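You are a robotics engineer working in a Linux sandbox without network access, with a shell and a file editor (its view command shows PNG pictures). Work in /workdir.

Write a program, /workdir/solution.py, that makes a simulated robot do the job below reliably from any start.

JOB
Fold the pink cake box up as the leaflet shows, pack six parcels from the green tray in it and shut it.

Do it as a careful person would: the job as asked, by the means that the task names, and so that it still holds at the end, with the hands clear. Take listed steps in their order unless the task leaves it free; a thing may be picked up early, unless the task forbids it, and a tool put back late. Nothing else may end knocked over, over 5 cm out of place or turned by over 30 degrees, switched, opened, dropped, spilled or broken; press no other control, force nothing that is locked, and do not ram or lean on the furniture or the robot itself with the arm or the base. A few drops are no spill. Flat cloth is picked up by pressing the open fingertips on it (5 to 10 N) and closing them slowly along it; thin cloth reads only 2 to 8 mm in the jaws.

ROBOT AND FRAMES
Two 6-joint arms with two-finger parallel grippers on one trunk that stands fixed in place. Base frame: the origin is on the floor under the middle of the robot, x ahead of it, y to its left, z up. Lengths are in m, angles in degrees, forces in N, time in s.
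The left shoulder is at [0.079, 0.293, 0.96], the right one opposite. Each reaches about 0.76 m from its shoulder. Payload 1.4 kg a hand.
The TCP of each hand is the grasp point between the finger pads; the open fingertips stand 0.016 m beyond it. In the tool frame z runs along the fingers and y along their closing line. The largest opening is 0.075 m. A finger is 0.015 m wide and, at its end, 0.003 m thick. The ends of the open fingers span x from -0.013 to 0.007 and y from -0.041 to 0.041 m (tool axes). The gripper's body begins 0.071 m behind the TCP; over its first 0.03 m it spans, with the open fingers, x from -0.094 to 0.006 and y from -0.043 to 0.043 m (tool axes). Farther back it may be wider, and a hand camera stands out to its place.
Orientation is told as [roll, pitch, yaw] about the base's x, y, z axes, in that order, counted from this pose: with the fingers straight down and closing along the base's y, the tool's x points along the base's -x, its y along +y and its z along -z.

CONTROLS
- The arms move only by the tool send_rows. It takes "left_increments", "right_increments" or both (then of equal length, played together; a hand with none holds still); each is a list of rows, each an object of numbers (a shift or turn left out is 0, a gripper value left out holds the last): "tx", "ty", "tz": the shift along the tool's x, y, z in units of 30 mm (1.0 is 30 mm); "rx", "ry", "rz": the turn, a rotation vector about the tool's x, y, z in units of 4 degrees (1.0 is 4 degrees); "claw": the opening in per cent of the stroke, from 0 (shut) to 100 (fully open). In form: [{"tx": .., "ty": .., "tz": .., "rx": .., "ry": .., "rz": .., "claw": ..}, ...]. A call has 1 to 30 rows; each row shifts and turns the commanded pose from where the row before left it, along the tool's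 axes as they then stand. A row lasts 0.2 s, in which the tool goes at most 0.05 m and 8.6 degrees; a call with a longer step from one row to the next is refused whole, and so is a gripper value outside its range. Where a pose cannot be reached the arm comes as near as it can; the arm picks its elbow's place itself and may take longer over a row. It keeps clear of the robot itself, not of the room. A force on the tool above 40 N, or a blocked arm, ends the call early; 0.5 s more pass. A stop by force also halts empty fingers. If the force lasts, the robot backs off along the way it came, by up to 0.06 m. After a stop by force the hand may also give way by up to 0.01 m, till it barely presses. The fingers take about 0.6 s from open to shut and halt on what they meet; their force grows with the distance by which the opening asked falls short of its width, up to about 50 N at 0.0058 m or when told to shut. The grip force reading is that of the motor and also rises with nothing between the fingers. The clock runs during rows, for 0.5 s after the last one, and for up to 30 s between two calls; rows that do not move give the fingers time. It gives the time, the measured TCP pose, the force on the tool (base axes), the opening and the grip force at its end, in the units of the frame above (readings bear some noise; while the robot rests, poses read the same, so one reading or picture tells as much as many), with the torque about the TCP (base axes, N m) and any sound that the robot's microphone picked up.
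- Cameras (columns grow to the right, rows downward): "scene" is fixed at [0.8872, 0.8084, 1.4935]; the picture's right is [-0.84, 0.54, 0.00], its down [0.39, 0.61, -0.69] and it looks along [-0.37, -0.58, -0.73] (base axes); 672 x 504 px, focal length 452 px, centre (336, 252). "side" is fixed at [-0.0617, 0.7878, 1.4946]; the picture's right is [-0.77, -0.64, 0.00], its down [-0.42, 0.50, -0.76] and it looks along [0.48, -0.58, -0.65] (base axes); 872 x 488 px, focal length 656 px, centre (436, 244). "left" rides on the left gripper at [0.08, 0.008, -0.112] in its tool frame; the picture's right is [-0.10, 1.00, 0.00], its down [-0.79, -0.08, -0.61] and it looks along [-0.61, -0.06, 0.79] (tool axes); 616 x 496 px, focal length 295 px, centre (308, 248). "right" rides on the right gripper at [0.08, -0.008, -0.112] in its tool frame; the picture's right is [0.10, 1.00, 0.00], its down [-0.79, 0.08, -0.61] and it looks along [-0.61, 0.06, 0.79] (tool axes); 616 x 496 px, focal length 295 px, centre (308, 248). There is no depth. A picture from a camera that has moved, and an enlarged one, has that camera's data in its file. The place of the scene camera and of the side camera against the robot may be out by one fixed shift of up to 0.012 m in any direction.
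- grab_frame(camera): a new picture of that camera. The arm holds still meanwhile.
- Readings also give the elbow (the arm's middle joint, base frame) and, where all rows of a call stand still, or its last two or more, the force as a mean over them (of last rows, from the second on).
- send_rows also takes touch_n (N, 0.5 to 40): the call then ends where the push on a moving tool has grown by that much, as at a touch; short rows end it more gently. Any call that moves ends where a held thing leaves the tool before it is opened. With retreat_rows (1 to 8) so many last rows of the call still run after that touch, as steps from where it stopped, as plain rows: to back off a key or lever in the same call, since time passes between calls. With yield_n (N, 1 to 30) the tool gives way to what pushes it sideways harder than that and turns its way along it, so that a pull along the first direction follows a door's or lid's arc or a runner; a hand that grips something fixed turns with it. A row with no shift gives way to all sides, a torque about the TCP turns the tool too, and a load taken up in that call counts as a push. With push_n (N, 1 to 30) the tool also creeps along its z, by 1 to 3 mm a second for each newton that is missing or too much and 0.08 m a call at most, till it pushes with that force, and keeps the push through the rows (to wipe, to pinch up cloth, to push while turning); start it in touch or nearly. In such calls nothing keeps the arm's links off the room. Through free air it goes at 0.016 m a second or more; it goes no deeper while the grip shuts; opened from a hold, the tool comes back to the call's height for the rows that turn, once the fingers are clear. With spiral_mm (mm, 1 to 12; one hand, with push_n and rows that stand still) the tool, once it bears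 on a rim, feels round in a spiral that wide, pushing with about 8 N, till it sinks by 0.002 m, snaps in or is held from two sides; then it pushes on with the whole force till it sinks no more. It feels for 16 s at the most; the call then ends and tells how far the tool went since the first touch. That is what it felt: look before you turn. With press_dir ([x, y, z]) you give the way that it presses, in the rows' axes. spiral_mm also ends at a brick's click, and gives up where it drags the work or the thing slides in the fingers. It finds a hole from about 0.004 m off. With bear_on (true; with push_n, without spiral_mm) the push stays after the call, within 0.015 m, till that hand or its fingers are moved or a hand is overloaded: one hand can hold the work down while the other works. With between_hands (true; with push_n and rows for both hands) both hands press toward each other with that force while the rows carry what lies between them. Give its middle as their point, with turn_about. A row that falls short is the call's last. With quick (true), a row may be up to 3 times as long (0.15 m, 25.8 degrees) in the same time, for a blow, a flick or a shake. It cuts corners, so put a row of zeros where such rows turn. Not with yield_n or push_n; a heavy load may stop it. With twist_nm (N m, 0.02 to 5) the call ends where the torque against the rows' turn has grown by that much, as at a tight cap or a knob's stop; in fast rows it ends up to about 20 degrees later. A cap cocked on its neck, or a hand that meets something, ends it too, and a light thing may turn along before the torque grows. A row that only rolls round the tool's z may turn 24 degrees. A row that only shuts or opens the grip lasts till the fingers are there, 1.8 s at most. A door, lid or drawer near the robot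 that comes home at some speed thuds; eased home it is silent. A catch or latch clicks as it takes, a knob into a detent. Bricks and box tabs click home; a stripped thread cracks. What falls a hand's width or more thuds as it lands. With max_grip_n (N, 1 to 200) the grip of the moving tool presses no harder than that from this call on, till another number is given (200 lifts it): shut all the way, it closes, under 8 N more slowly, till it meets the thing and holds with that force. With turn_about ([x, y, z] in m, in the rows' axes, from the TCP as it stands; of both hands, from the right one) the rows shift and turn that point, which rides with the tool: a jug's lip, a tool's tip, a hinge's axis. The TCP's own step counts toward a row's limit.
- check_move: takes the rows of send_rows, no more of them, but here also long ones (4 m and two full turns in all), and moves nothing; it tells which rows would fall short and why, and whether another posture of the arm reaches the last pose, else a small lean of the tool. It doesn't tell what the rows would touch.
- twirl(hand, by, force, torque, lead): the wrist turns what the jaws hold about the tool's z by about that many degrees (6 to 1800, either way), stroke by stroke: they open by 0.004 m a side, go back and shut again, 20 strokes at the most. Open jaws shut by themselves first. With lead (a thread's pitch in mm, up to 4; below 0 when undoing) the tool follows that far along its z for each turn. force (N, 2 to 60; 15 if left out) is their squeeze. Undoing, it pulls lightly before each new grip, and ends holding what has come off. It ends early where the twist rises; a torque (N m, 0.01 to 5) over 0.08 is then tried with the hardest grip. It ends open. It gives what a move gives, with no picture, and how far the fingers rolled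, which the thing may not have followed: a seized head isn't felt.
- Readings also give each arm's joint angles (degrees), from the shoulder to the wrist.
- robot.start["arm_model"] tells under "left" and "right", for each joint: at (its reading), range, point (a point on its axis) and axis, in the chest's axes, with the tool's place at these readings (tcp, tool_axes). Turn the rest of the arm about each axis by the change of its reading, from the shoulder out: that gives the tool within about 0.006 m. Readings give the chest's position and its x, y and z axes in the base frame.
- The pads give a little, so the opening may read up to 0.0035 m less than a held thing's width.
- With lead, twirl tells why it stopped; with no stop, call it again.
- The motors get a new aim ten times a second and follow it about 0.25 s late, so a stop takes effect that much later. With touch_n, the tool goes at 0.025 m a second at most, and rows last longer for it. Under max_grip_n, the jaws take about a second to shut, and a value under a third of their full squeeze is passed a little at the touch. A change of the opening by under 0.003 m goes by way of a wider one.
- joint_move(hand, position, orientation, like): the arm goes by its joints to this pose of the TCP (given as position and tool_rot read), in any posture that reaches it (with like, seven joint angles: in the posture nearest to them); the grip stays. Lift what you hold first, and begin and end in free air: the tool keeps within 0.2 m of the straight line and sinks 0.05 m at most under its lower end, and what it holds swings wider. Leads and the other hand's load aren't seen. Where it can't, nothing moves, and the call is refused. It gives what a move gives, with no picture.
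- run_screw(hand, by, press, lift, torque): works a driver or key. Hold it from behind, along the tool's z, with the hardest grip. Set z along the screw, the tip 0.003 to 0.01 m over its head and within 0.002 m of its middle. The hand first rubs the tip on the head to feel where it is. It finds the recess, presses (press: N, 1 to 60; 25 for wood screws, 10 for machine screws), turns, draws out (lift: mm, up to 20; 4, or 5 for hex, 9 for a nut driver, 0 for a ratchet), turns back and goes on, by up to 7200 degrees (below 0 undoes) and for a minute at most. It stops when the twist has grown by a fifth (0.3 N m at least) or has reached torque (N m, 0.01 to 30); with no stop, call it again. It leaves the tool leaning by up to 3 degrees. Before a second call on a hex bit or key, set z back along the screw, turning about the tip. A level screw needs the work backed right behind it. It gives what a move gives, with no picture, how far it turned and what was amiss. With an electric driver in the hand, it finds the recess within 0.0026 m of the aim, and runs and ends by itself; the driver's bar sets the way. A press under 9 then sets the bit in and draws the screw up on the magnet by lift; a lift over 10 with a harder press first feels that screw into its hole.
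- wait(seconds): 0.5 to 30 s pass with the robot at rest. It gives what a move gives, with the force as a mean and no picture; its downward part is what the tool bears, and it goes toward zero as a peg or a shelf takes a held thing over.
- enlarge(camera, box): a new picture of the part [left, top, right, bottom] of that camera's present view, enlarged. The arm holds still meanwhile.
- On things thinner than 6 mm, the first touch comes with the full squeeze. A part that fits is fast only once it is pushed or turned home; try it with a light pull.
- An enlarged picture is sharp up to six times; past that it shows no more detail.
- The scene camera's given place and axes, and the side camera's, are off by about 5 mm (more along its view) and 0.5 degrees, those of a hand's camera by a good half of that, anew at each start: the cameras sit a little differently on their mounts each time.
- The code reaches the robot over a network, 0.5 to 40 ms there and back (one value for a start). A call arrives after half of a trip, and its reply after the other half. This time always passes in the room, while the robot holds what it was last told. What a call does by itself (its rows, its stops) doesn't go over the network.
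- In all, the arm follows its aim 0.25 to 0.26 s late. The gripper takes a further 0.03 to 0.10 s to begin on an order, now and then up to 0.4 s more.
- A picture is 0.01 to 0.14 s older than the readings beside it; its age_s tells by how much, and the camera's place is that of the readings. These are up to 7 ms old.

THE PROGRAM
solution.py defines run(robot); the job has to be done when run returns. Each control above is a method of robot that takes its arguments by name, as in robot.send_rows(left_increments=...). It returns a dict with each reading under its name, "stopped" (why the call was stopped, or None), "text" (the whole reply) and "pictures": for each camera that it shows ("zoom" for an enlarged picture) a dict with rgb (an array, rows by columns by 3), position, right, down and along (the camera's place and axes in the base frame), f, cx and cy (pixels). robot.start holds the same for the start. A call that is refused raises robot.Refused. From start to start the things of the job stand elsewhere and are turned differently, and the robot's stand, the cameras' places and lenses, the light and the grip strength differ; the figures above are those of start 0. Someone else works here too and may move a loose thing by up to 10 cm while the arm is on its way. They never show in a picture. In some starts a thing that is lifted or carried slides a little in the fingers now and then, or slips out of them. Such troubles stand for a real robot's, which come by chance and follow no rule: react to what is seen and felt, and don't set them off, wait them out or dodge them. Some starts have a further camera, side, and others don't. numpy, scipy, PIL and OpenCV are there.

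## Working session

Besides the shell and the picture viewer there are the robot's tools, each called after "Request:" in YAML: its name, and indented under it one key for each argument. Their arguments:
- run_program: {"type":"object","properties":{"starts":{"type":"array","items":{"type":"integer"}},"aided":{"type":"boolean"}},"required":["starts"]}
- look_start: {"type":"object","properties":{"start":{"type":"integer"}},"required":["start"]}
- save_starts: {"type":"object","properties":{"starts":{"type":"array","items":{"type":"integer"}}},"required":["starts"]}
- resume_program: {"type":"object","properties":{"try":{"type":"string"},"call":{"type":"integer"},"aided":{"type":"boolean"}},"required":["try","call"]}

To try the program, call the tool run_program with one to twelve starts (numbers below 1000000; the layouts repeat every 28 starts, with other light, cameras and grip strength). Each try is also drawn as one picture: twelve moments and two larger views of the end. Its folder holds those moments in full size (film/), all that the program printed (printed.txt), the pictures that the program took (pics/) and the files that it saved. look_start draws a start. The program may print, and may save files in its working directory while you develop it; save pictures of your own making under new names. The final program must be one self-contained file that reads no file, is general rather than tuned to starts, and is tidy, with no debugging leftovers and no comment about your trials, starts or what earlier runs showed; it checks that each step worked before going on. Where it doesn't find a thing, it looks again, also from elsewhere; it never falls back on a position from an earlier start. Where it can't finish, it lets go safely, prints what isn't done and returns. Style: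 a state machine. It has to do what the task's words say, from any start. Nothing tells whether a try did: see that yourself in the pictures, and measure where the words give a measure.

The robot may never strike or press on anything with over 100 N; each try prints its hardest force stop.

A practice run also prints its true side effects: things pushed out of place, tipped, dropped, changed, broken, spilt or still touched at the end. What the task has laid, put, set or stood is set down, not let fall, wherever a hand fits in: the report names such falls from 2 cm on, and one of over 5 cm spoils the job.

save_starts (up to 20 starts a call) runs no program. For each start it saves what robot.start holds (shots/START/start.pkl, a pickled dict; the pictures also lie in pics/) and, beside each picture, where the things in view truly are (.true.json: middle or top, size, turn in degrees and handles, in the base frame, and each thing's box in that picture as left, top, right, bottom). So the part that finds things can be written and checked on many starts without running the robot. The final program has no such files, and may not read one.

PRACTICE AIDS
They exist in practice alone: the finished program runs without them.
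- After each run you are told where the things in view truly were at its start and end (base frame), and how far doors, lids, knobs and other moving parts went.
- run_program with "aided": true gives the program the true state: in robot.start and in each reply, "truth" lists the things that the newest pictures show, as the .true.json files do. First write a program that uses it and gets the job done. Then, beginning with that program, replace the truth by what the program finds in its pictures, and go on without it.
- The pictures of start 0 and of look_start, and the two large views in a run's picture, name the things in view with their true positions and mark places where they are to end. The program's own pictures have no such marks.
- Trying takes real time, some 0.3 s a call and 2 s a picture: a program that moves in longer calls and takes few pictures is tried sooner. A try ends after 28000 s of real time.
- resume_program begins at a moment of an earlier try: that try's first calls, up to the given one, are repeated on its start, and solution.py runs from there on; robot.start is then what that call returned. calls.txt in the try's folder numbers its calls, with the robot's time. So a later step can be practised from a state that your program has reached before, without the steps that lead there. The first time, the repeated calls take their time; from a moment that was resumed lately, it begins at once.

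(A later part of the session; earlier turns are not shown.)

```bash
cd /workdir && cat src/4_sight.py
```

```text
# ---------------------------------------------------------------- seeing
HINGES = [name for name in PANELS if name != 'floor']
# The state that the pictures keep up to date: errors of both arms and of the scene camera, the box's
# turn and place, the angles of its creases, and the play in the arm at the latest picture.
ERRORS = {'left': slice(0, 48), 'right': slice(48, 96)}
SCENE, BOX, CREASES, PLAY = slice(96, 102), slice(102, 108), slice(108, 122), slice(122, 128)
STATES = 128
WIDE_REACHES = (12, 12, 8, 8, 5, 5, 3, 3, 3)
OTHER = {'left': 'right', 'right': 'left'}


def sample(image, pixels):
    pixels = (np.atleast_3d(pixels) if pixels.ndim > 2 else pixels[None]).astype(np.float32) - 0.5
    return cv2.remap(image, pixels[..., 0], pixels[..., 1], cv2.INTER_LINEAR, borderMode=cv2.BORDER_REPLICATE)


class View:
    """A picture, and where its camera stood."""

    def __init__(self, world, camera, picture):
        self.world, self.arm = world, world.arms.get(camera)
        self.rgb, self.f = picture['rgb'], picture['f']
        self.centre = np.array([picture['cx'], picture['cy']])
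        self.given = camera_pose(picture)
        self.log = np.log(self.rgb.astype(np.float32) + 25)
        self.pinkness = np.clip(self.log[..., 2] - self.log[..., 1], -0.3, 0.08)
        self.locate()
        self.hidden = self.behind_robot()

    def locate(self):
        """Update the camera's true pose, and how it turns and shifts with the state."""
        state, slopes = self.world.state, np.zeros((6, STATES))
        if self.arm is None:
            self.axes, self.place = turn(state[SCENE][:3]) @ self.given[1], self.given[0] + state[SCENE][3:]
            slopes[:, SCENE] = np.eye(6)
        else:
            arm, first = self.arm, ERRORS[self.arm.name].start
            place, axes = arm.corrected(*self.given)
            tcp, tool, points, joint_axes, links = arm.true_chain(arm.joints)
            mount, play = arm.errors[MOUNT], state[PLAY]
            place, axes = place + tool @ mount[3:], turn(tool @ mount[:3]) @ axes
            self.place = tcp + turn(play[:3]) @ (place - tcp) + play[3:]
            self.axes = turn(play[:3]) @ axes
            for i, torque in enumerate(arm.weight_torques(arm.joints)):
                k = first + 6 * i
                slopes[:3, k:k + 3] = slopes[3:, k + 3:k + 6] = links[i]
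                slopes[3:, k:k + 3] = cross(links[i].T, place - points[i]).T
                slopes[:, first + SAG.start + i] = torque * np.r_[joint_axes[i], cross(joint_axes[i], place - points[i])]
            k = first + MOUNT.start
            slopes[:3, k:k + 3] = slopes[3:, k + 3:k + 6] = tool
            slopes[:, PLAY] = np.eye(6)
            slopes[3:, PLAY.start:PLAY.start + 3] = cross(np.eye(3), place - tcp).T
        self.slopes = slopes

    def depth(self, points):
        return (points - self.place) @ self.axes[:, 2]

    def project(self, points):
        seen = (points - self.place) @ self.axes
        return self.centre + self.f * seen[..., :2] / np.maximum(seen[..., 2:], 0.004)

    def on_level(self, pixels, height):
        """Where the rays of these pixels meet a level plane."""
        rays = np.concatenate([(pixels - self.centre) / self.f, np.ones_like(pixels[..., :1])], -1) @ self.axes.T
        return self.place + rays * (height - self.place[2]) / np.minimum(rays[..., 2:], -1e-3)

    def pixel_slopes(self, points, normals):
        """Pixels that the points move along the normals for each metre in the room."""
        seen = (points - self.place) @ self.axes
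        slope = np.column_stack([normals, -(normals * seen[:, :2]).sum(1) / seen[:, 2]]) * self.f / seen[:, 2:]
        return slope @ self.axes.T

    def outline_match(self, reach):
        """A function that scores edge points by how much more like card it is inside them than outside."""
        cardness = cv2.GaussianBlur(self.pinkness / 0.15 + self.log[..., 2] / 1.5, (0, 0), 0.43 * reach)

        def match(pixels, normals):
            contrast = sample(cardness, pixels - reach * normals) - sample(cardness, pixels + reach * normals)
            return (np.clip(contrast, -0.3, 1) - 0.25).sum(-1)

        return match

    def behind_robot(self):
        mask = np.zeros(self.rgb.shape[:2], np.uint8)
        for arm in self.world.arms.values():
            for body in arm.bodies()[:4 if arm is self.arm else None]:
                if (self.depth(body) > 0.02).all() or arm is self.arm:
                    corners = np.clip(self.project(body), -5000, 5000).astype(np.int32)
                    cv2.fillConvexPoly(mask, cv2.convexHull(corners), 1)
        return cv2.dilate(mask, np.ones((13, 13))) > 0

    def shows(self, points):
        """Which of the points lie in the picture and not behind the robot."""
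        pixels, (height, width) = self.project(points), self.hidden.shape
        shown = (self.depth(points) > 0.03) & (pixels > 3).all(1) & (pixels < [width - 3, height - 3]).all(1)
        shown[shown] = ~self.hidden[pixels[shown, 1].astype(int), pixels[shown, 0].astype(int)]
        return shown


class World:
    """What is known of the arms' errors and of the box; every picture refines it (a Kalman filter)."""

    def __init__(self, start):
        self.state, self.cover = np.zeros(STATES), np.zeros((STATES, STATES))
        self.arms = {name: Arm(name, start, self.state[part]) for name, part in ERRORS.items()}
        for name, part in ERRORS.items():
            self.cover[part, part] = self.arms[name].error_spread()
        self.doubt(SCENE, [np.radians(0.6)] * 3 + [0.01] * 3)
        self.doubt(BOX, [1e-3] * 3 + [1e-4] * 3)
        self.doubt(CREASES, [0.3] * len(HINGES))
        self.state[BOX.stop - 1] = TABLE + CARD / 2
        self.blocks, self.loose = {}, {}

    def doubt(self, part, spread):
        self.cover[part, part] += np.diag(np.square(spread))

    def box_may_move(self, distance, degrees):
        self.doubt(BOX, [0, 0, np.radians(degrees), distance, distance, 0])

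    def expect(self, hinge, angle, spread):
        k = CREASES.start + HINGES.index(hinge)
        self.state[k], self.cover[k], self.cover[:, k] = angle, 0, 0
        self.cover[k, k] = spread ** 2
        self.loose.pop(hinge, None)

    def loosen(self, hinge, least, most):
        """From now on, the pictures vote on this crease's angle."""
        angles = np.arange(least, most + 0.1, 2)
        self.expect(hinge, (least + most) / 2, 30)
        self.loose[hinge] = angles, np.zeros(len(angles))

    @property
    def angles(self):
        return dict(zip(HINGES, self.state[CREASES]))

    @property
    def box_axes(self):
        tilt_x, tilt_y, yaw = self.state[BOX][:3]
        return turn([tilt_x, tilt_y, 0]) @ turn([0, 0, yaw])

    @property
    def box_place(self):
        return self.state[BOX][3:].copy()

    @property
    def box_lie(self):
        """The box's x, y and turn on the table."""
        return np.array([*self.box_place[:2], np.degrees(self.state[BOX][2])])

    @box_lie.setter
    def box_lie(self, lie):
        self.state[BOX][2:5] = np.radians(lie[2]), lie[0], lie[1]

    def move_box(self, pivot, shift, degrees):
        place = pivot + about(UP, degrees) @ (self.box_place - pivot) + shift
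        self.box_lie = *place[:2], self.box_lie[2] + degrees

    def outline(self, panels=tuple(PANELS)):
        """The corners of these panels in the room."""
        return np.vstack([PANELS[name][3] @ fold[:, :2].T + shift for name, (fold, shift) in self.frames().items() if name in panels])

    def in_room(self, points):
        return self.box_place + np.asarray(points) @ self.box_axes.T

    def in_box(self, points):
        return (np.asarray(points) - self.box_place) @ self.box_axes

    def frames(self, angles=None):
        axes, place = self.box_axes, self.box_place
        return {name: (axes @ fold, place + axes @ shift)
                for name, (fold, shift) in panel_frames(angles or self.angles).items()}

    def gaps(self, points, ignore=(), angles=None):
        """How far the points are from the table and the things on it."""
        gaps = points[..., 2] - TABLE - CARD
        for name, (fold, shift) in self.frames(angles).items():
            outline = PANELS[name][3]
            if name not in ignore and (outline @ fold[2, :2]).max() + shift[2] > TABLE + 0.006:
                low, high = np.r_[outline.min(0), -CARD / 2], np.r_[outline.max(0), CARD / 2]
                gaps = np.minimum(gaps, gap_to_block((points - shift) @ fold, low, high))
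        for place, axes, half in self.blocks.values():
            gaps = np.minimum(gaps, gap_to_block((points - place) @ axes, -half, half))
        return gaps

    def room_for(self, hand, tcps, tools, opening, ignore=(), angles=None, other=None, berth=0.008):
        """For each pose of a hand, the room that it has to spare; below 0 it comes too near to something.

        The other arm is given a berth. It counts where it stands, unless blocks are given in its stead.
        """
        skin, needed = hand_skin(opening)
        points = tcps[:, None] + skin @ np.swapaxes(tools, 1, 2)
        spare = (self.gaps(points, ignore, angles) - needed).min(1)
        other = self.arms[OTHER[hand]].blocks() if other is None else other
        if other:
            spine = np.array([self.arms[hand].spine(joints) for joints in self.arms[hand].reach(tcps, tools)[0]])
            points, needed = np.hstack([points, spine]), np.r_[needed, [LINK] * spine.shape[1]] + berth
            low, high = points.min((0, 1)), points.max((0, 1))
            for place, axes, half in other:
                if gap_to_block(place, low, high) < np.linalg.norm(half) + 0.08:
                    spare = np.minimum(spare, (gap_to_block((points - place) @ axes, -half, half) - needed).min(1))
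        return spare

    def edges(self, view, frames, which=slice(None)):
        """Edge points: place, pixel, pixel normal, whether seen, and whether their panel lies flat.

        An edge that points up shows its white cut, and counts at the far face of the card; the others at the near one.
        """
        owner = EDGE_OWNER[which]
        folds, shifts = (np.array(v)[owner] for v in zip(*frames.values()))
        points = np.einsum('nij,nj->ni', folds, EDGE_PLACE[which]) + shifts
        outward, face = np.einsum('nij,nj->ni', folds, EDGE_NORMAL[which]), folds[:, :, 2]
        rays = view.place - points
        facing = (rays * face).sum(1) / np.linalg.norm(rays, axis=1)
        cut = (outward[:, 2] > 0.35) & ((rays * outward).sum(1) > 0.25 * np.linalg.norm(rays, axis=1))
        points = points + face * np.where(cut == (facing > 0), -CARD / 2, CARD / 2)[:, None]
        pixels = view.project(points)
        along = view.project(points + 1e-4 * cross(face, outward)) - pixels
        normals = along[:, ::-1] * [1, -1] / (np.linalg.norm(along, axis=1, keepdims=True) + 1e-12)
        normals *= np.sign((normals * (view.project(points + 1e-4 * outward) - pixels)).sum(1))[:, None]
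        seen = view.shows(points) & (np.abs(facing) > 0.1)
        for index, (name, (fold, shift)) in enumerate(frames.items()):
            eye, ends = (view.place - shift) @ fold, (points - shift) @ fold
            through = seen & (owner != index) & (ends[:, 2] * eye[2] < 0)
            share = ends[through, 2:] / (ends[through, 2:] - eye[2])
            seen[through] = ~inside(PANELS[name][3], ends[through] + share * (eye - ends[through]))
        return points, pixels, normals, seen, face[:, 2] > 0.97

    def edge_slopes(self, view, frames, points, normals, owner):
        """How far the edge points move along their pixel normals with each part of the state."""
        pull = view.pixel_slopes(points, normals)
        slopes = -np.hstack([cross(points - view.place, pull), pull]) @ view.slopes
        slopes[:, BOX] = np.hstack([cross(points - self.box_place, pull), pull])
        for index, name in enumerate(PANELS):
            mine = owner == index
            while PANELS[name][0] and mine.any():
                (fold, shift), (parent, hinge, out, _) = frames[name], PANELS[name]
                motion = cross(fold @ cross(out, UP), points[mine] - fold @ hinge - shift)
                slopes[mine, CREASES.start + HINGES.index(name)] = np.radians((motion * pull[mine]).sum(1))
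                name = parent
        return slopes

    def fresh_play(self):
        self.state[PLAY], self.cover[PLAY], self.cover[:, PLAY] = 0, 0, 0
        self.doubt(PLAY, [np.radians(0.12)] * 3 + [0.0004] * 3)

    def fit_box(self, view, reaches):
        """Lay the model's edges on those in the picture. Returns the share found and the number looked for."""
        self.fresh_play()
        before, known = self.state.copy(), np.linalg.inv(self.cover)
        coarse, fine = (cv2.GaussianBlur(view.pinkness, (0, 0), blur) / clear for blur, clear in ((2, 0.02), (1, 0.025)))
        blue = cv2.GaussianBlur(view.log[..., 2], (0, 0), 0.7) / 0.05
        for reach in reaches:
            view.locate()
            frames = self.frames()
            points, pixels, normals, seen, flat = self.edges(view, frames)
            if seen.sum() < 20:
                self.state[:] = before
                return 0., 0
            offsets, strengths = np.where(flat[seen], *(find_steps(coarse if reach > 6 else image, pixels[seen], normals[seen], reach)
                                                        for image in (blue, fine)))
            slopes = self.edge_slopes(view, frames, points[seen], normals[seen], EDGE_OWNER[seen])
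            trust, step = np.clip(strengths, 0, 1), np.zeros(STATES)
            for _ in range(5):
                misses = offsets - slopes @ step
                weights = trust / (1 + (4 * misses / reach) ** 2) ** 2 / (reach / 2.5) ** 2
                information = known + slopes.T @ (slopes * weights[:, None])
                step = np.linalg.solve(information, slopes.T @ (weights * offsets) - known @ (self.state - before))
            self.state += step
        self.cover = np.linalg.inv(information)
        self.cover = (self.cover + self.cover.T) / 2
        view.locate()
        return np.mean((np.abs(misses) < 1.2) & (trust > 0.5)), seen.sum()

    def search_place(self, view, distance, degrees):
        """Try places and turns of the box for the best match with the picture."""
        points, _, normals, seen, _ = self.edges(view, self.frames(), ~edges_of(carried_by(self.unseen())))
        if seen.sum() < 20:
            return
        points, normals = (v[seen][::1 + seen.sum() // 150] for v in (points, normals))
        match = view.outline_match(max(3, 0.09 * distance * view.f / np.median(view.depth(points))))
        steps, middle, best = np.linspace(-distance, distance, 21), points.mean(0), (-np.inf,)
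        shifts = np.stack(np.meshgrid(steps, steps, [0.]), -1).reshape(-1, 3)
        for yaw in np.linspace(-degrees, degrees, 11):
            turned = middle + (points - middle) @ about(UP, yaw).T
            scores = (match(view.project(turned + shifts[:, None]), normals)
                      - 5 * np.linalg.norm(shifts, axis=1) / distance - 5 * abs(yaw) / degrees)
            if scores.max() > best[0]:
                best = scores.max(), shifts[scores.argmax()], yaw
        self.move_box(middle, *best[1:])
        self.box_may_move(0.004, 1.5)

    def unseen(self):
        return [hinge for hinge, (_, votes) in self.loose.items() if not votes.any()]

    def search_creases(self, view):
        """Add the picture's votes for the angles of the loose creases."""
        match, unseen = view.outline_match(3), self.unseen()
        for hinge in [hinge for hinge in HINGES if hinge in self.loose]:
            angles, votes = self.loose[hinge]
            mine, votes = edges_of(carried_by([hinge])), votes.copy()
            for k, angle in enumerate(angles):
                _, pixels, normals, seen, _ = self.edges(view, self.frames({**self.angles, hinge: angle}), mine)
                votes[k] += match(pixels[seen], normals[seen])[0] if seen.any() else 0
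            if votes.any() and (hinge in unseen or abs(angles[votes.argmax()] - self.angles[hinge]) > 5):
                self.expect(hinge, angles[votes.argmax()], 4)
            self.loose[hinge] = angles, votes

    def study(self, view, distance=0.02, reaches=(8, 5, 5, 3, 3, 3), askew=0):
        """Learn from a picture if it shows the box within this distance of where it was. Returns whether it does."""
        before = self.state.copy(), self.cover.copy(), dict(self.loose)
        self.doubt(CREASES, [0.5] * len(HINGES))
        if askew:
            self.aim_roughly(view, askew)
        if distance > 0.02:
            self.search_place(view, distance, 200 * distance)
        if distance:
            self.search_place(view, 0.02, 5)
        self.search_creases(view)
        share, count = self.fit_box(view, reaches)
        if share > 0.38 and count > 50:
            return True
        self.state[:], self.cover, self.loose = before
        view.locate()
        return False

    def aim_roughly(self, view, degrees):
        """Turn a camera of uncertain aim till the card's outline falls on pink."""
        pinkness = cv2.GaussianBlur(view.pinkness, (0, 0), 2.5)
        _, pixels, normals, seen, _ = self.edges(view, self.frames())
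        rays = np.column_stack([(pixels[seen] - view.centre) / view.f, np.ones(seen.sum())])
        steps = np.radians(np.arange(-degrees, degrees + 0.1))

        def score(change):
            turned = rays @ turn(change)
            moved = view.centre + view.f * turned[:, :2] / turned[:, 2:]
            return (sample(pinkness, moved - 4 * normals[seen]) - sample(pinkness, moved + 4 * normals[seen])).sum()

        if seen.sum() > 20:
            best = max(((a, b, c) for a in steps for b in steps for c in np.radians([-3, 0, 3])), key=score)
            self.measure(view.slopes[:3], view.axes @ best, np.radians(1.5))
            view.locate()

    def measure(self, slopes, misses, spread):
        gain = self.cover @ slopes.T @ np.linalg.inv(slopes @ self.cover @ slopes.T + spread ** 2 * np.eye(len(misses)))
        self.state += gain @ misses
        self.cover = self.cover - gain @ slopes @ self.cover

    def fit_fingertips(self, view):
        """Find the open fingertips in a hand's own picture: they tell how its camera is mounted."""
        arm, found = view.arm, 0
        grey = cv2.GaussianBlur(view.log.mean(2), (0, 0), 0.8)
        for side in (1, -1):
            self.fresh_play()
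            view.locate()
            tcp, tool = arm.pose
            corners = (mm((5, 7.2, -10), (5, 2.7, 15), (5, 2, 16), (5, 0.4, 16), (4, 0, 16), (-6, 0, 16), (-18, 0, 3))
                       + [0, arm.opening / 2, 0]) * [1, side, 1]
            pixels = view.project(tcp + corners @ tool.T)
            line = np.vstack([np.linspace(a, b, n + 2)[1:-1] for a, b, n in zip(pixels, pixels[1:], (10, 2, 4, 2, 6, 4))])
            normals = np.vstack([[unit([(b - a)[1], (a - b)[0]])] * n
                                 for a, b, n in zip(pixels, pixels[1:], (10, 2, 4, 2, 6, 4))]) * -side
            shift = np.zeros(2)
            for reach, pitch in ((24, 1), (1.5, 0.125)):
                shifts = shift + np.stack(np.meshgrid(*[np.arange(-reach, reach + 0.01, pitch)] * 2), -1).reshape(-1, 2)
                moved = line + shifts[:, None]
                contrast = sample(grey, moved + normals) - sample(grey, moved - normals)
                score = np.minimum(contrast, 0.25 if pitch == 1 else 9).mean(1)
                shift = shifts[score.argmax()]
            if np.percentile(contrast[score.argmax()], 15) > 0.15:
                apex = np.repeat([tcp + tool @ corners[2]], 2, 0)
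                pull = view.pixel_slopes(apex, np.eye(2))
                slopes, k = np.zeros((2, STATES)), ERRORS[arm.name].start + MOUNT.start
                slopes[:, k:k + 6] = -np.hstack([cross(apex - view.place, pull) @ tool, pull @ tool])
                self.measure(slopes, shift, 0.5)
                found += 1
        view.locate()
        return found


def edges_of(panels):
    return np.isin(EDGE_OWNER, [index for index, name in enumerate(PANELS) if name in panels])


def gap_to_block(points, low, high):
    beyond = np.maximum(low - points, points - high)
    return np.linalg.norm(np.maximum(beyond, 0), axis=-1) + np.minimum(beyond.max(-1), 0)


def find_steps(image, pixels, normals, reach):
    """Along each normal, how far off the image falls most steeply, and by how much."""
    steps = np.arange(-reach, reach + 0.1, 0.5)
    profile = sample(image, pixels[:, None] + steps[:, None] * normals[:, None])
    falls, steps = profile[:, :-2] - profile[:, 2:], steps[1:-1]
    best = np.clip((falls * np.exp(-0.5 * (steps / reach) ** 2)).argmax(1), 1, len(steps) - 2)
    left, middle, right = (falls[np.arange(len(best)), best + k] for k in (-1, 0, 1))
    between = np.clip(0.5 * (left - right) / np.minimum(left - 2 * middle + right, -1e-9), -1, 1)
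    return steps[best] + 0.5 * between, middle
```

```bash
cd /workdir && cat src/6_motion.py
```

```text
# ---------------------------------------------------------------- moving
def between(start, end, share):
    (p0, r0), (p1, r1) = start, end
    return p0 + share * (p1 - p0), r0 @ turn(share * turn_vector(r0.T @ r1))


def pose_gap(start, end):
    return np.linalg.norm(end[0] - start[0]), np.degrees(np.linalg.norm(turn_vector(start[1].T @ end[1])))


def lies_apart(one, other, distance, degrees):
    return np.linalg.norm(one[:2] - other[:2]) > distance or abs(wrapped(one[2] - other[2])) > degrees


def carried_along(pose, start, end):
    """Where a pose goes when the box goes from one lie to another."""
    change = about(UP, end[2] - start[2])
    return np.r_[end[:2], 0] + change @ (pose[0] - np.r_[start[:2], 0]), change @ pose[1]


def held(values, k):
    return values[min(k, len(values) - 1)]


def raised(pose, height):
    return pose[0] + height * UP, pose[1]


class Mover:
    """Takes true poses of the hands and turns them into rows."""

    def __init__(self, robot, world):
        self.robot, self.world, self.arms = robot, world, world.arms
        self.aims = {name: arm.joints.copy() for name, arm in self.arms.items()}
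        self.trims = {name: np.zeros(3) for name in self.arms}
        self.reply, self.adrift, self.pins, self.clicks = robot.start, set(), {}, 0

    def call(self, control, **arguments):
        reply = getattr(self.robot, control)(**arguments)
        self.clicks += str(reply.get('heard')).count('click')
        if 'left_position' in reply:
            self.reply = reply
            for arm in self.arms.values():
                arm.read(reply)
        return reply

    def rest(self, seconds=0.5):
        self.call('wait', seconds=seconds)

    def view(self, camera):
        return View(self.world, camera, self.call('grab_frame', camera=camera)['pictures'][camera])

    def close_view(self, middle, half_width=0.24):
        """The scene camera's picture of the surroundings of a point, enlarged."""
        whole = View(self.world, 'scene', self.robot.start['pictures']['scene'])
        size = np.array(whole.hidden.shape[::-1], float)
        half = min(whole.f * half_width / whole.depth(middle), size[0] / 2) * size / size[0]
        centre = np.clip(whole.project(middle), half, size - half)
        reply = self.call('enlarge', camera='scene', box=[float(v) for v in (*(centre - half), *(centre + half))])
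        return View(self.world, 'scene', reply['pictures']['zoom'])

    def glance(self, name, distance=0.02):
        """Bring the box's place and its loose creases up to date by what a hand sees from where it is."""
        self.rest()
        return self.world.study(self.view(name), distance)

    def look(self, name, distance=0.02):
        """The same where much depends on it, with the scene camera's second opinion."""
        if not self.glance(name, distance):
            raise Trouble('the box is not where it was')
        if self.world.loose:
            self.world.study(self.close_view(self.world.outline(carried_by(self.world.loose)).mean(0)), 0)

    def confirm(self, name, *poses):
        """Make sure that the box still lies about where it did, and suit poses that were planned for it."""
        lie = self.world.box_lie
        if not self.glance(name) or lies_apart(lie, self.world.box_lie, 0.014, 5):
            raise Trouble('the box has moved')
        return [carried_along(pose, lie, self.world.box_lie) for pose in poses]

    def peer(self, name, eye, targets, unlike=(), opening=None):
        """A picture of the targets, by a hand's camera from about this point."""
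        self.travel(name, plan_look(self.world, name, eye, targets, unlike), opening)
        self.rest()
        return self.view(name)

    def park(self, name, opening=None):
        side = 1 if name == 'left' else -1
        pose = np.array([0.28, side * 0.42, TABLE + 0.21]), about(UP, side * 25) @ FINGERS_DOWN
        if pose_gap(self.aim(name), pose)[0] > 0.02:
            self.travel(name, pose, opening)

    def let_go(self, name, keep_grip=False):
        """Ease any press, open the jaws somewhat and lift the hand clear."""
        arm = self.arms[name]
        self.pins.pop(name, None)
        if arm.pose[0][2] < TABLE + 0.09:
            self.play({name: [arm.joints] * 4}, None if keep_grip else {name: arm.opening + 0.016})
            self.play({name: self.way_up(name, self.aims[name], 0.13)})

    def squeeze(self, name):
        return self.reply[name + '_finger_force']

    def aim(self, name):
        """The true pose that the hand was last sent to."""
        return self.arms[name].true_chain(self.aims[name])[:2]

    def resume_from_reading(self, name):
        arm = self.arms[name]
        arm.command, self.aims[name], self.trims[name] = arm.reading, arm.joints.copy(), np.zeros(3)

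    def realign(self, name):
        """After a row that fell short, the commanded pose is unknown; a move by the joints sets it afresh."""
        self.resume_from_reading(name)
        command, reply = self.arms[name].command, self.reply
        try:
            self.call('joint_move', hand=name, position=reply[name + '_position'],
                      orientation=reply[name + '_tool_rot'], like=reply[name + '_joint angles'])
        except self.robot.Refused:
            self.adrift.add(name)
            return
        self.arms[name].command = command
        self.adrift.discard(name)

    def along_lines(self, name, poses, speed=0.1, seed=None):
        """Joint angles for each row of a way along straight lines through the poses."""
        arm, joints = self.arms[name], self.aims[name] if seed is None else seed
        way, start = [], arm.true_chain(joints)[:2]
        for end in poses:
            distance, degrees = pose_gap(start, end)
            count = max(1, int(np.ceil(max(distance / (0.2 * speed), degrees / min(7., 100 * speed)) - 0.05)))
            for share in np.arange(1, count + 1) / count:
                last, joints = joints, arm.solve(*between(start, end, share), joints)
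                if joints is None or np.abs(joints - last).max() > 0.6:
                    raise Trouble(f'the {name} hand cannot reach {np.round(end[0], 3)}')
                way.append(joints)
            start = end
        return way

    def along_joints(self, name, start, end):
        chain, way = self.arms[name].chain, [start]
        for share in np.linspace(0, 1, 121)[1:]:
            joints = start + share * (end - start)
            distance, degrees = pose_gap(chain(way[-1])[:2], chain(joints)[:2])
            if distance > 0.036 or degrees > 6 or share == 1:
                way.append(joints)
        return way[1:]

    def rows_to(self, name, joints, claw):
        """The row that takes the commanded pose to these joint angles."""
        arm, self.aims[name] = self.arms[name], joints
        (p0, r0), (p1, r1) = arm.command, arm.chain(joints)[:2]
        distance, degrees = pose_gap((p0, r0), (p1 + self.trims[name], r1))
        p1, r1 = arm.command = between((p0, r0), (p1 + self.trims[name], r1), 1 / max(1, distance / 0.049, degrees / 8.5))
        values = np.r_[(p1 - p0) @ r0 / 0.03, np.degrees(turn_vector(r0.T @ r1)) / 4]
        row = dict(zip(('tx', 'ty', 'tz', 'rx', 'ry', 'rz'), map(float, values)))
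        if claw is not None:
            row['claw'] = float(np.clip(100 * claw / STROKE, 0, 100))
        return row

    def play(self, ways, claws=None, carrying=False, **options):
        """Send the hands along their ways of joint angles together. Returns why they were stopped, if so.

        Card that gives way between the jaws is reported as a lost load; unless a load is carried, the rows go on.
        """
        length, done = max(map(len, ways.values())), 0
        claws = {name: np.atleast_1d(claw) for name, claw in (claws or {}).items()}
        while done < length:
            rows = {name + '_increments': [self.rows_to(name, held(way, k), held(claws.get(name, [None]), k))
                                           for k in range(done, min(done + 30, length))] for name, way in ways.items()}
            reply = self.call('send_rows', **rows, **options)
            if reply['stopped']:
                ways = {**{name: [aim] for name, aim in self.aims.items()}, **ways}
                for name in self.arms:
                    self.resume_from_reading(name)
                row = re.search(r'row (\d+)', reply['stopped'])
                if carrying or not row or 'left the tool' not in reply['stopped']:
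                    return reply['stopped']
                done += max(int(row[1]) - 1, 1)
                continue
            for name in ways:
                distance, degrees = pose_gap(self.arms[name].command, self.arms[name].reading)
                if 'out of reach' in reply['text'] or distance > 0.09 or degrees > 28:
                    self.realign(name)
                    return 'the arm did not follow'
            done += 30
        return None

    def line(self, name, poses, speed=0.1, opening=None, **options):
        claws = None if opening is None else {name: opening}
        return self.play({name: self.along_lines(name, poses, speed)}, claws, **options)

    def grip(self, name, opening, **options):
        return self.play({name: [self.aims[name]]}, {name: opening}, **options)

    def way_through(self, name, poses, pushes=None):
        """A row for each pose; a push is a force and the point of the tool that is to give it."""
        arm, joints, way = self.arms[name], self.aims[name], []
        for k, pose in enumerate(poses):
            joints = arm.solve(*pose, joints)
            if joints is None:
                raise Trouble(f'the {name} hand cannot reach {np.round(pose[0], 3)}')
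            way.append(arm.pushing(joints, *held(pushes, k)) if pushes else joints)
        return way

    def follow(self, name, poses, openings=None, pushes=None, **options):
        claws = None if openings is None else {name: openings}
        return self.play({name: self.way_through(name, poses, pushes)}, claws, **options)

    def way_to(self, name, pose, opening):
        """Up, over by the joints, and down to the pose; no higher than it needs to be."""
        arm, goal = self.arms[name], self.arms[name].solve(*pose)
        if goal is None:
            raise Trouble(f'the {name} hand cannot reach {np.round(pose[0], 3)}')
        margin = min(0.02, 0.003 + 0.15 * pose_gap(self.aim(name), pose)[0] + 0.02 * np.abs(goal - self.aims[name]).max())
        for height in (0, 0.08, 0.12, 0.17, 0.23, 0.3):
            up, down = self.way_up(name, self.aims[name], height), self.way_up(name, goal, height)
            over = self.along_joints(name, up[-1], down[-1])
            tcps, tools = map(np.array, zip(*(arm.true_chain(joints)[:2] for joints in [up[-1]] + over)))
            if self.world.room_for(name, tcps, tools, max(opening, arm.opening)).min() > margin:
                break
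        return up[1:] + over + down[-2::-1]

    def way_up(self, name, joints, height):
        arm, way = self.arms[name], [joints]
        tcp, tool = arm.true_chain(joints)[:2]
        rise = TABLE + height - tcp[2]
        for lift in np.linspace(0, rise, int(np.ceil(max(rise, 0) / 0.025)) + 1)[1:]:
            higher = arm.solve(tcp + lift * UP, tool, way[-1], np.array([3, 3, 20, 3, 3, 3]))
            way.append(way[-1] + [0, -0.06, 0, 0, 0, 0] if higher is None else higher)
        return way

    def travel(self, name, pose, opening=None):
        if name in self.adrift:
            self.realign(name)
        way = self.way_to(name, pose, self.arms[name].opening if opening is None else opening)
        if opening is None:
            stopped = self.play({name: way + way[-1:]}, carrying=True)
        else:
            stopped = self.play({name: way + way[-1:]}, {name: opening}, max_grip_n=200)
        if stopped:
            raise Trouble(f'the {name} hand was stopped on its way ({stopped})')

    def settle(self, name, pose, within=0.0008, tries=4):
        """Make up for friction and sag till the free hand truly stands at the pose."""
        arm = self.arms[name]
        for _ in range(tries):
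            miss = pose[0] - arm.pose[0]
            if np.linalg.norm(miss) < within:
                break
            self.trims[name] = self.trims[name] + 0.8 * np.clip(self.aim(name)[0] - arm.pose[0], -0.01, 0.01)
            self.line(name, [pose, pose])
        return np.linalg.norm(pose[0] - arm.pose[0])


TIP = mm(0, 0, 16)


def stances(lean=(0, 0), spread=(0, 12, 24, 36), headings=range(-180, 180, 20)):
    """Ways to hold a hand, each with its departure from the wanted lean (degrees toward x and y)."""
    for size in spread:
        for direction in range(0, 360, 45 if size else 360):
            x, y = np.add(lean, size * ray(direction))
            for heading in headings:
                yield size, turn(np.radians([y, -x, 0])) @ about(UP, heading) @ FINGERS_DOWN


def handiest(world, hand, motions, opening, room=0.012, **scene):
    """Of these motions (cost, TCPs, tool axes and whatever else), the one that suits the arm best, or None."""
    arm, motions = world.arms[hand], list(motions)
    costs, tcps, tools = (np.array(column) for column in list(zip(*motions))[:3])
    joints, slack = arm.reach(tcps, tools)
    slack = np.where(np.abs(np.diff(joints, axis=1, prepend=joints[:, :1])).max((1, 2)) < 1.5, slack.min(1), -1)
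    worths = np.minimum(slack, 22) - costs - 1.5 * np.abs(joints[:, 0] - arm.joints).max(1)
    best, chosen = -np.inf, None
    for k in np.argsort(-worths):
        if worths[k] <= best:
            break
        if slack[k] > 4:
            spare = world.room_for(hand, tcps[k], tools[k], opening, **scene).min()
            if spare > 0 and (worth := worths[k] - 1500 * max(room - spare, 0)) > best:
                best, chosen = worth, motions[k]
    return chosen


def plan_look(world, hand, eye, targets, unlike):
    """The handiest pose from which a hand's camera sees the targets past its fingers, unlike the given tool axes."""
    arm, motions = world.arms[hand], []
    homeward = unit((arm.points[0] - eye) * [1, 1, 0])
    for lean, tool in stances(spread=(0, 15, 30, 45)):
        novelty = min((min(pose_gap((eye, tool), (eye, other))[1], 60) for other in unlike), default=0)
        for shift in (-0.04, 0, 0.04, 0.09, 0.15):
            place = eye + shift * homeward
            seen = (targets - place) @ (tool @ arm.camera[1])
            across, down = np.abs(seen[:, 0]) / np.maximum(seen[:, 2], 0.01), seen[:, 1] / np.maximum(seen[:, 2], 0.01)
            share = np.mean((across < 1) & (down > -0.8) & (down < np.minimum(0.02 + 1.1 * across, 0.58)))
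            motions.append((0.12 * lean + 150 * abs(shift) - 60 * share - 0.3 * novelty, [place - tool @ arm.camera[0]], [tool]))
    motion = handiest(world, hand, motions, STROKE, 0.03)
    if motion is None:
        raise Trouble(f'the {hand} hand finds no place to look from')
    return motion[1][0], motion[2][0]
```

```bash
cd /workdir && sed -n 1,300p src/7_folds.py
```

```text
# ---------------------------------------------------------------- folding a flap with one hand
WIDE = 0.074
PIN = 23
# For each flap that lies flat at first: its length, and the stretch of its hinge that has a straight edge.
FLAPS = {'near': (0.04905, -0.068, 0.068), 'far': (0.04905, -0.068, 0.068),
         'near wing': (0.041, 0.199, 0.263), 'far wing': (0.041, -0.263, -0.199),
         'tuck': (0.04, -0.06, 0.06), 'inner': (0.0457, -0.024, 0.024)}


def fold_for(rest):
    """How far a crease must be folded, and held, to spring back to this angle."""
    return (rest + 6.2) / 0.648


class Section:
    """The plane across a crease, in which a hand with its jaws across that crease works.

    Points are (outward, up) from the hinge; with a tilt above 0 the fingers point outward. The hand may also be
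    pitched along the hinge, and flipped. Its inner finger is the one on the parent panel's side.
    """

    def __init__(self, world, hinge, hand, offset, pitch, flip):
        self.world, self.hinge, self.hand, self.offset, self.pitch, self.flip = world, hinge, hand, offset, pitch, flip
        self.locate()

    def locate(self):
        parent, point, out, _ = PANELS[self.hinge]
        fold, shift = self.world.frames()[parent]
        self.out = unit((fold @ out) * [1, 1, 0])
        self.along = cross(self.out, UP)
        self.origin = fold @ point + shift + self.offset * self.along
        self.origin[2] = TABLE + CARD / 2
        self.upright = about(self.out, self.pitch) @ np.column_stack([-self.flip * self.along, self.flip * self.out, -UP])
        self.corner = 0. if self.pitch == 0 else 0.005 if self.upright[2, 0] < 0 else -0.006

    def inner_tip(self, opening):
        return np.array([self.corner, -self.flip * opening / 2, FINGERTIP])

    def pose(self, point, tilt, opening):
        """The pose that puts the inner fingertip at this point."""
        tool = about(self.along, tilt) @ self.upright
        return self.origin + point[0] * self.out + point[1] * UP - tool @ self.inner_tip(opening), tool

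    def press(self, force, opening, outer_share=0., inward=0.1):
        return -force * (UP + inward * self.out), self.inner_tip((opening + CARD) * (1 - 2 * outer_share))


def foothold(inset, tilt):
    """Where the inner fingertip stands on the parent panel."""
    return np.array([-inset, CARD / 2 + 0.003 * max(0, ray(tilt)[1])])


def nip_span(length, angle, tilt, inset):
    """The opening at which the outer finger bears on the flap, and how far up that finger the flap's edge lies."""
    foot, outside = foothold(inset, tilt), ray(angle - 90)
    edge = length * ray(angle) + CARD / 2 * outside - foot
    opening = edge @ ray(tilt) if angle < 90 + tilt else (CARD / 2 - foot @ outside) / (ray(tilt) @ outside)
    return opening, edge @ ray(tilt + 90)


def plan_nip(world, hinge, inset, wanted):
    """The handiest section across the crease, and how far the hand can tilt in it."""
    _, first, last = FLAPS[hinge]
    tilts, options = np.r_[-4, np.linspace(1, wanted, 11)], []
    for offset, pitch, flip in product(np.linspace(first, last, 5), (0, 12, -12, 24, -24), (1, -1)):
        section = Section(world, hinge, 'left', offset, pitch, flip)
        tcps, tools = map(np.array, zip(*(section.pose(foothold(inset, t), t, 0.065) for t in tilts)))
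        joints, slack = world.arms['left'].reach(tcps, tools)
        free = (slack > 5) & (np.abs(joints - joints[0]).max(1) < 2.5)
        if free[tilts < 25].all():
            free[1:] &= world.room_for('left', tcps[1:], tools[1:], 0.065, carried_by([hinge])) > 0
            count = int(np.cumprod(free).sum())
            if count and tilts[count - 1] > 22:
                worth = (tilts[count - 1] - 0.3 * abs(pitch) + 0.4 * min(slack[:count].min(), 20)
                         - 80 * abs(offset - (first + last) / 2))
                options.append((worth, section, tilts[count - 1]))
    if not options:
        raise Trouble(f'the {hinge} flap is out of reach')
    return max(options, key=lambda option: option[0])[1:]


def nip(mover, hinge, goal):
    """Pin the parent panel with one fingertip, and fold the flap farther with the other.

    The edge of a low flap cannot slide on the finger, so the hand tilts about the pinning fingertip and carries it
    up; a flap that stands at 40 degrees or more is folded on by the jaws. From flat, it takes three nips or so.
    """
    world = mover.world
    length, start = FLAPS[hinge][0], max(world.angles[hinge], 0)
    flat, steep = start < 8, start > 36
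    inset = min(0.9 * length, WIDE - 0.005 - length * ray(start)[0])
    section, most = plan_nip(world, hinge, inset, 36 if flat else 40 if steep else min(52, goal - 82))
    hand, arm = section.hand, mover.arms[section.hand]
    span, depth = nip_span(length, start, 0, inset)
    lean, share = (-2.8, 0.2) if flat else (0., 0.)

    def carried(tilt):
        """The opening with the edge still as far up the finger as at first."""
        return inset * ray(tilt)[0] + np.sqrt(max(length ** 2 - (max(depth, 0) + inset * ray(tilt)[1]) ** 2, 0))

    def over(height, opening=WIDE):
        return section.pose(foothold(inset, 0) + [0, height], lean, opening)

    edge = length * ray(start)[1]
    mover.travel(hand, over(edge + 0.012), WIDE)
    mover.confirm(hand)
    if abs(max(world.angles[hinge], 0) - start) > 6:
        return
    section.locate()
    world.loosen(hinge, max(start - 6, 0), 36 if flat else 110)
    for ear in carried_by([hinge]) - {hinge} if not flat else ():
        world.loosen(ear, -30, 10)
    mover.settle(hand, over(edge + 0.008), 0.0012, 2)
    descent = [over(height) for height in np.linspace(edge + 0.008, 0.003, int(edge / 0.012) + 2)[1:]]
    mover.follow(hand, descent + [over(0)] * 3, None,
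                 [section.press(force, WIDE, share, 0) for force in [0] * (len(descent) + 1) + [5, 10]])
    tilts = np.linspace(0, most, int(most / 4.5) + 2)
    if steep:
        upright = nip_span(length, min(goal, 90), 0, inset)[0] - 0.001
        openings = np.linspace(WIDE, upright, 5)[1:]
        mover.follow(hand, [over(0, held(openings, k)) for k in range(5)], openings,
                     [section.press(16, opening) for opening in openings])
        angles = np.r_[np.linspace(90, 100, len(tilts)), np.linspace(100, goal, 9)[1:]]
        tilts = np.r_[tilts, [most] * 8]
        spans = np.array([nip_span(length, min(angle, goal), tilt, inset)[0] for angle, tilt in zip(angles, tilts)])
        for part in np.array_split(np.arange(len(tilts)), 3):
            mover.follow(hand, [section.pose(foothold(inset, tilts[k]), tilts[k], spans[k]) for k in part], spans[part] - 0.0015,
                         [section.press(PIN, spans[k]) for k in part])
    else:
        mover.follow(hand, [over(0, span - 0.001)] * 5, [span - 0.016],
                     [section.press(force, span, share) for force in (13, 13, 13, 16, 19)], max_grip_n=9)
        spans = np.array([carried(tilt) for tilt in tilts]) + arm.opening - span
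        for part in np.array_split(np.arange(len(tilts)), 1 if flat else 2):
            mover.follow(hand, [section.pose(foothold(inset, tilts[k]), tilts[k], spans[k]) for k in part],
                         [spans[part[-1]] - 0.007], [section.press(PIN, spans[k]) for k in part], max_grip_n=13 if flat else 7)
    if not flat:
        mover.rest(6 if steep else 3)
    openings = np.linspace(arm.opening, WIDE, int((WIDE - arm.opening) / 0.016) + 2)[1:]
    tilts = np.linspace(most, 10, int(most / 8) + 2)[1:]
    mover.follow(hand, [section.pose(foothold(inset, most), most, o) for o in openings]
                 + [section.pose(foothold(inset, t) + [0, 0.003 * k], t, WIDE) for k, t in enumerate(tilts)]
                 + [section.pose([-inset, height], 10, WIDE) for height in (0.035, 0.065)],
                 openings, [section.press(PIN * part, o, 0, 0) for part, o in [(0.6, o) for o in openings]
                            + [(0.3, WIDE), (0, WIDE)]], max_grip_n=200)
    for outward in (-0.14, -0.12, -0.1, -0.08) if flat else (-0.07, -0.05, -0.09) if steep else (-0.01, 0.01, -0.03):
        if arm.reach(*section.pose([outward, 0.085], 10, 0))[1] > 4:
            mover.travel(hand, section.pose([outward, 0.085], 10, 0), 0.)
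            break
    mover.look(hand)


def fold_flap(mover, hinge, rest, least):
    """Nip a flap till it rests at the least angle; a stubborn one is allowed to fall short by a little."""
    world, goal, firm_nips = mover.world, fold_for(rest), 0
    for _ in range(10):
        before = world.angles[hinge]
        if before > least - 2 * max(firm_nips - 1, 0):
            return world.expect(hinge, before, 2)
        nip(mover, hinge, goal)
        if before > 36 and world.angles[hinge] > 72:
            goal, firm_nips = goal + 0.8 * (fold_for(rest) - fold_for(world.angles[hinge])), firm_nips + 1
    raise Trouble(f'the {hinge} flap does not stay up')


# ---------------------------------------------------------------- folding with both hands
def lowest_tip(tool):
    """The corner of the shut fingertips that comes down first."""
    return mm(*(np.clip(-tool[2, :2] * 12, -1, 1) * [5.5, 2.5]), 16)


def plan_pin(world, hand, spots, other):
    """The pose in which the shut fingers best hold the card down at one of these spots of the box."""
    away = unit(world.box_place - world.arms[hand].points[0])[:2]
    motions = []
    for spot in spots:
        point = np.r_[world.in_room(spot)[:2], TABLE + CARD]
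        motions += [(0.3 * cost, [point + 0.004 * UP - tool @ lowest_tip(tool)], [tool])
                    for cost, tool in stances(25 * away, (0, 14, 28), range(-180, 180, 20))]
    for berth in (0.03, 0.008):
        if motion := handiest(world, hand, motions, 0, 0.003, other=other, berth=berth):
            return motion[1][0] - 0.004 * UP, motion[2][0]
    return None


def pin(mover, hand, pose, force):
    mover.travel(hand, raised(pose, 0.02), 0.)
    pose, = mover.confirm(hand, pose)
    mover.pins[hand] = pose, force
    mover.follow(hand, [raised(pose, height) for height in (0.013, 0.007, 0.002)] + [pose] * 3, None,
                 [(-part * force * UP, lowest_tip(pose[1])) for part in (0, 0, 0, 0.2, 0.6, 1)])
    return pose


def unpin(mover, hand):
    pose, force = mover.pins.pop(hand)
    mover.follow(hand, [pose] * 2 + [raised(pose, height) for height in (0.005, 0.02, 0.04)], None,
                 [(-part * force * UP, lowest_tip(pose[1])) for part in (0.5, 0)])


def ear_grip(world, ear, angle, flip, pitch, lead=0):
    """The pose in which the jaws hold the upper edge of an ear of an upright wall, or stand askew by a lead."""
    wall, hinge, out, outline = PANELS[ear]
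    fold, shift = world.frames({wall: 91, ear: angle})[ear]
    along = unit((world.frames({wall: 91, ear: angle + lead})[ear][0] @ out) * [1, 1, 0])
    tool = about(cross(along, UP), pitch) @ np.column_stack([flip * along, flip * cross(along, UP), -UP])
    return fold @ (hinge + 0.045 * out + [0.127 * np.sign(outline[0, 0]), 0, 0]) + shift - tool @ TIP, tool


def ear_limit(flip, pitch):
    """The angle of an ear at which the finger that holds it meets the wall."""
    reach = 0.038 - 0.017 * np.tan(np.radians(pitch + (41 if flip > 0 else 0)))
    return 175 - np.degrees(np.arctan2(0.0075, reach))


def plan_ear(world, ear):
    """The grip that turns an ear the farthest (flip, pitch, lead), the angle that it gets to, and the other hand's pin."""
    arm, start = world.arms['left'], world.angles[ear]
    spots = [mm(x, y, 0) for x, y in ((-62, -165), (0, -165), (62, -165), (-62, -115), (62, -115))]
    for most in (157, 150, 143, 136):
        motions = []
        for flip, pitch, lead in product((1, -1), (0, 10, -10, 20, -20), (0, 12, 24)):
            end = min(most, ear_limit(flip, pitch))
            poses = [ear_grip(world, ear, angle, flip, pitch) for angle in np.linspace(start + lead, end, 7)]
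            tcps, tools = map(np.array, zip(ear_grip(world, ear, start, flip, pitch, lead), *poses))
            motions.append((0.3 * abs(pitch) + 0.5 * lead + most - end, tcps, tools, flip, pitch, lead, end))
        if motion := handiest(world, 'left', motions, 0.004, 0, ignore=[ear, PANELS[ear][0]], other=[]):
            swept = [block for joints in arm.reach(*motion[1:3])[0] for block in arm.blocks(joints, 0.03)]
            if anchor := plan_pin(world, 'right', spots, swept):
                return *motion[3:], anchor
    raise Trouble(f'the {ear} is out of reach')


def turn_ear(mover, ear):
    """Pinch an ear and turn it about its crease, past the right angle and back; the other hand holds the box."""
    world = mover.world
    flip, pitch, lead, end, anchor = plan_ear(world, ear)
    mover.travel('left', raised(ear_grip(world, ear, world.angles[ear], flip, pitch, lead), 0.04), 0.032 + lead / 2000)
    pin(mover, 'right', anchor, 14)
    mover.confirm('left')
    start, rest = world.angles[ear], min(89, 0.565 * (end - 13.5) + 10)
    first = ear_grip(world, ear, start, flip, pitch, lead)
    out, back = ([ear_grip(world, ear, angle, flip, pitch) for angle in np.linspace(a, b, int(abs(b - a) / 8) + 2)]
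                 for a, b in ((start + lead, end), (end, rest)))
    world.loosen(ear, -30, 130)
    mover.settle('left', raised(first, 0.035), 0.002, 2)
    mover.follow('left', [raised(first, height) for height in (0.022, 0.01, 0, 0)])
    mover.follow('left', [between(first, out[0], share) for share in (0.3, 0.6, 1, 1)], 0.)
    mover.follow('left', out + out[-1:] * 18 + back + back[-1:])
    mover.follow('left', back[-1:] * 3 + [raised(back[-1], height) for height in (0.01, 0.03, 0.05)], 0.024)
    unpin(mover, 'right')
    mover.park('right')
    mover.look('left')


# ---------------------------------------------------------------- the front wall
CREASE_MOMENT = 0.19


def lifting_steps():
    """The outer finger goes under the raised edge of the inner wall and carries the whole front up.

    Each step is the inner fingertip's place, the tilt, the opening, the force, and the share of the outer finger.
    """
    def step(tip, force=(0, 0)):
        return tip - 0.045 * ray(-28), -28, 0.045, np.array(force, float), 1.

    steps = [step(mm(*tip)) for tip in ((116, 28), (110, 14), (107, 6), (106, 2.5), (106, 2))]
    steps += [step(mm(out, 2), (-push, 0)) for out, push in ((100, 1), (95, 2), (93, 3), (93, 3))]
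    for angle in np.r_[3, 6, 10:95:6]:
        force = 2 * ray(angle + 90) - np.interp(angle, [30, 70], [3, 0]) * ray(angle)
        steps.append(step(np.interp(angle, [40, 90], [0.093, 0.084]) * ray(angle), force))
    return steps + steps[-1:] * 8 + [step(mm(*tip)) for tip in ((20, 86), (45, 80), (70, 75), (88, 82), (95, 100))]


def rolling_steps(tilt):
    """The inner finger pushes the front up and rolls the inner wall over, while the outer one backs the wall.

    It bears close to the rim, so that the rim folds ahead of the inner crease.
    """
    top, radius = np.array([0, 0.0491]), 0.027
    steps = [(np.array([out, up]), tilt, 0., np.zeros(2), 0.) for out, up in ((0.1, 0.085), (0.1, 0.055))]
    for angle in range(36, 90, 9):
        steps.append(((top[1] + radius) * ray(angle) + 0.0045 * ray(angle - 90), tilt, 0., 2.5 * ray(angle + 90), 0.))
    for angle in np.r_[90:187:8, 186, 186]:
        tip = top + radius * ray(angle) + np.interp(angle, [90, 180], [0.0045, CARD / 2]) * ray(angle - 90)
        backing = np.interp(angle, [90, 114, 162, 186], [0.006, 0.02, 0.02, 0.008])
        force = np.array([np.interp(angle, [130, 186], [-4, -2]), 7 * ray(angle)[0]])
        steps.append((tip, tilt, (backing - tip[0]) / ray(tilt)[0], force, 0.))
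    return steps


def propping_steps(tilt):
    """A front that has been rolled before needs only to be pushed upright."""
    steps = [(mm(75, up), tilt, 0., np.zeros(2), 0.) for up in (85, 50, 24)]
    return steps + [(0.04 * ray(angle) + 0.003 * ray(angle - 90), tilt, 0., 2 * ray(angle + 90), 0.) for angle in range(20, 91, 7)]


def combing_steps(tilt):
```

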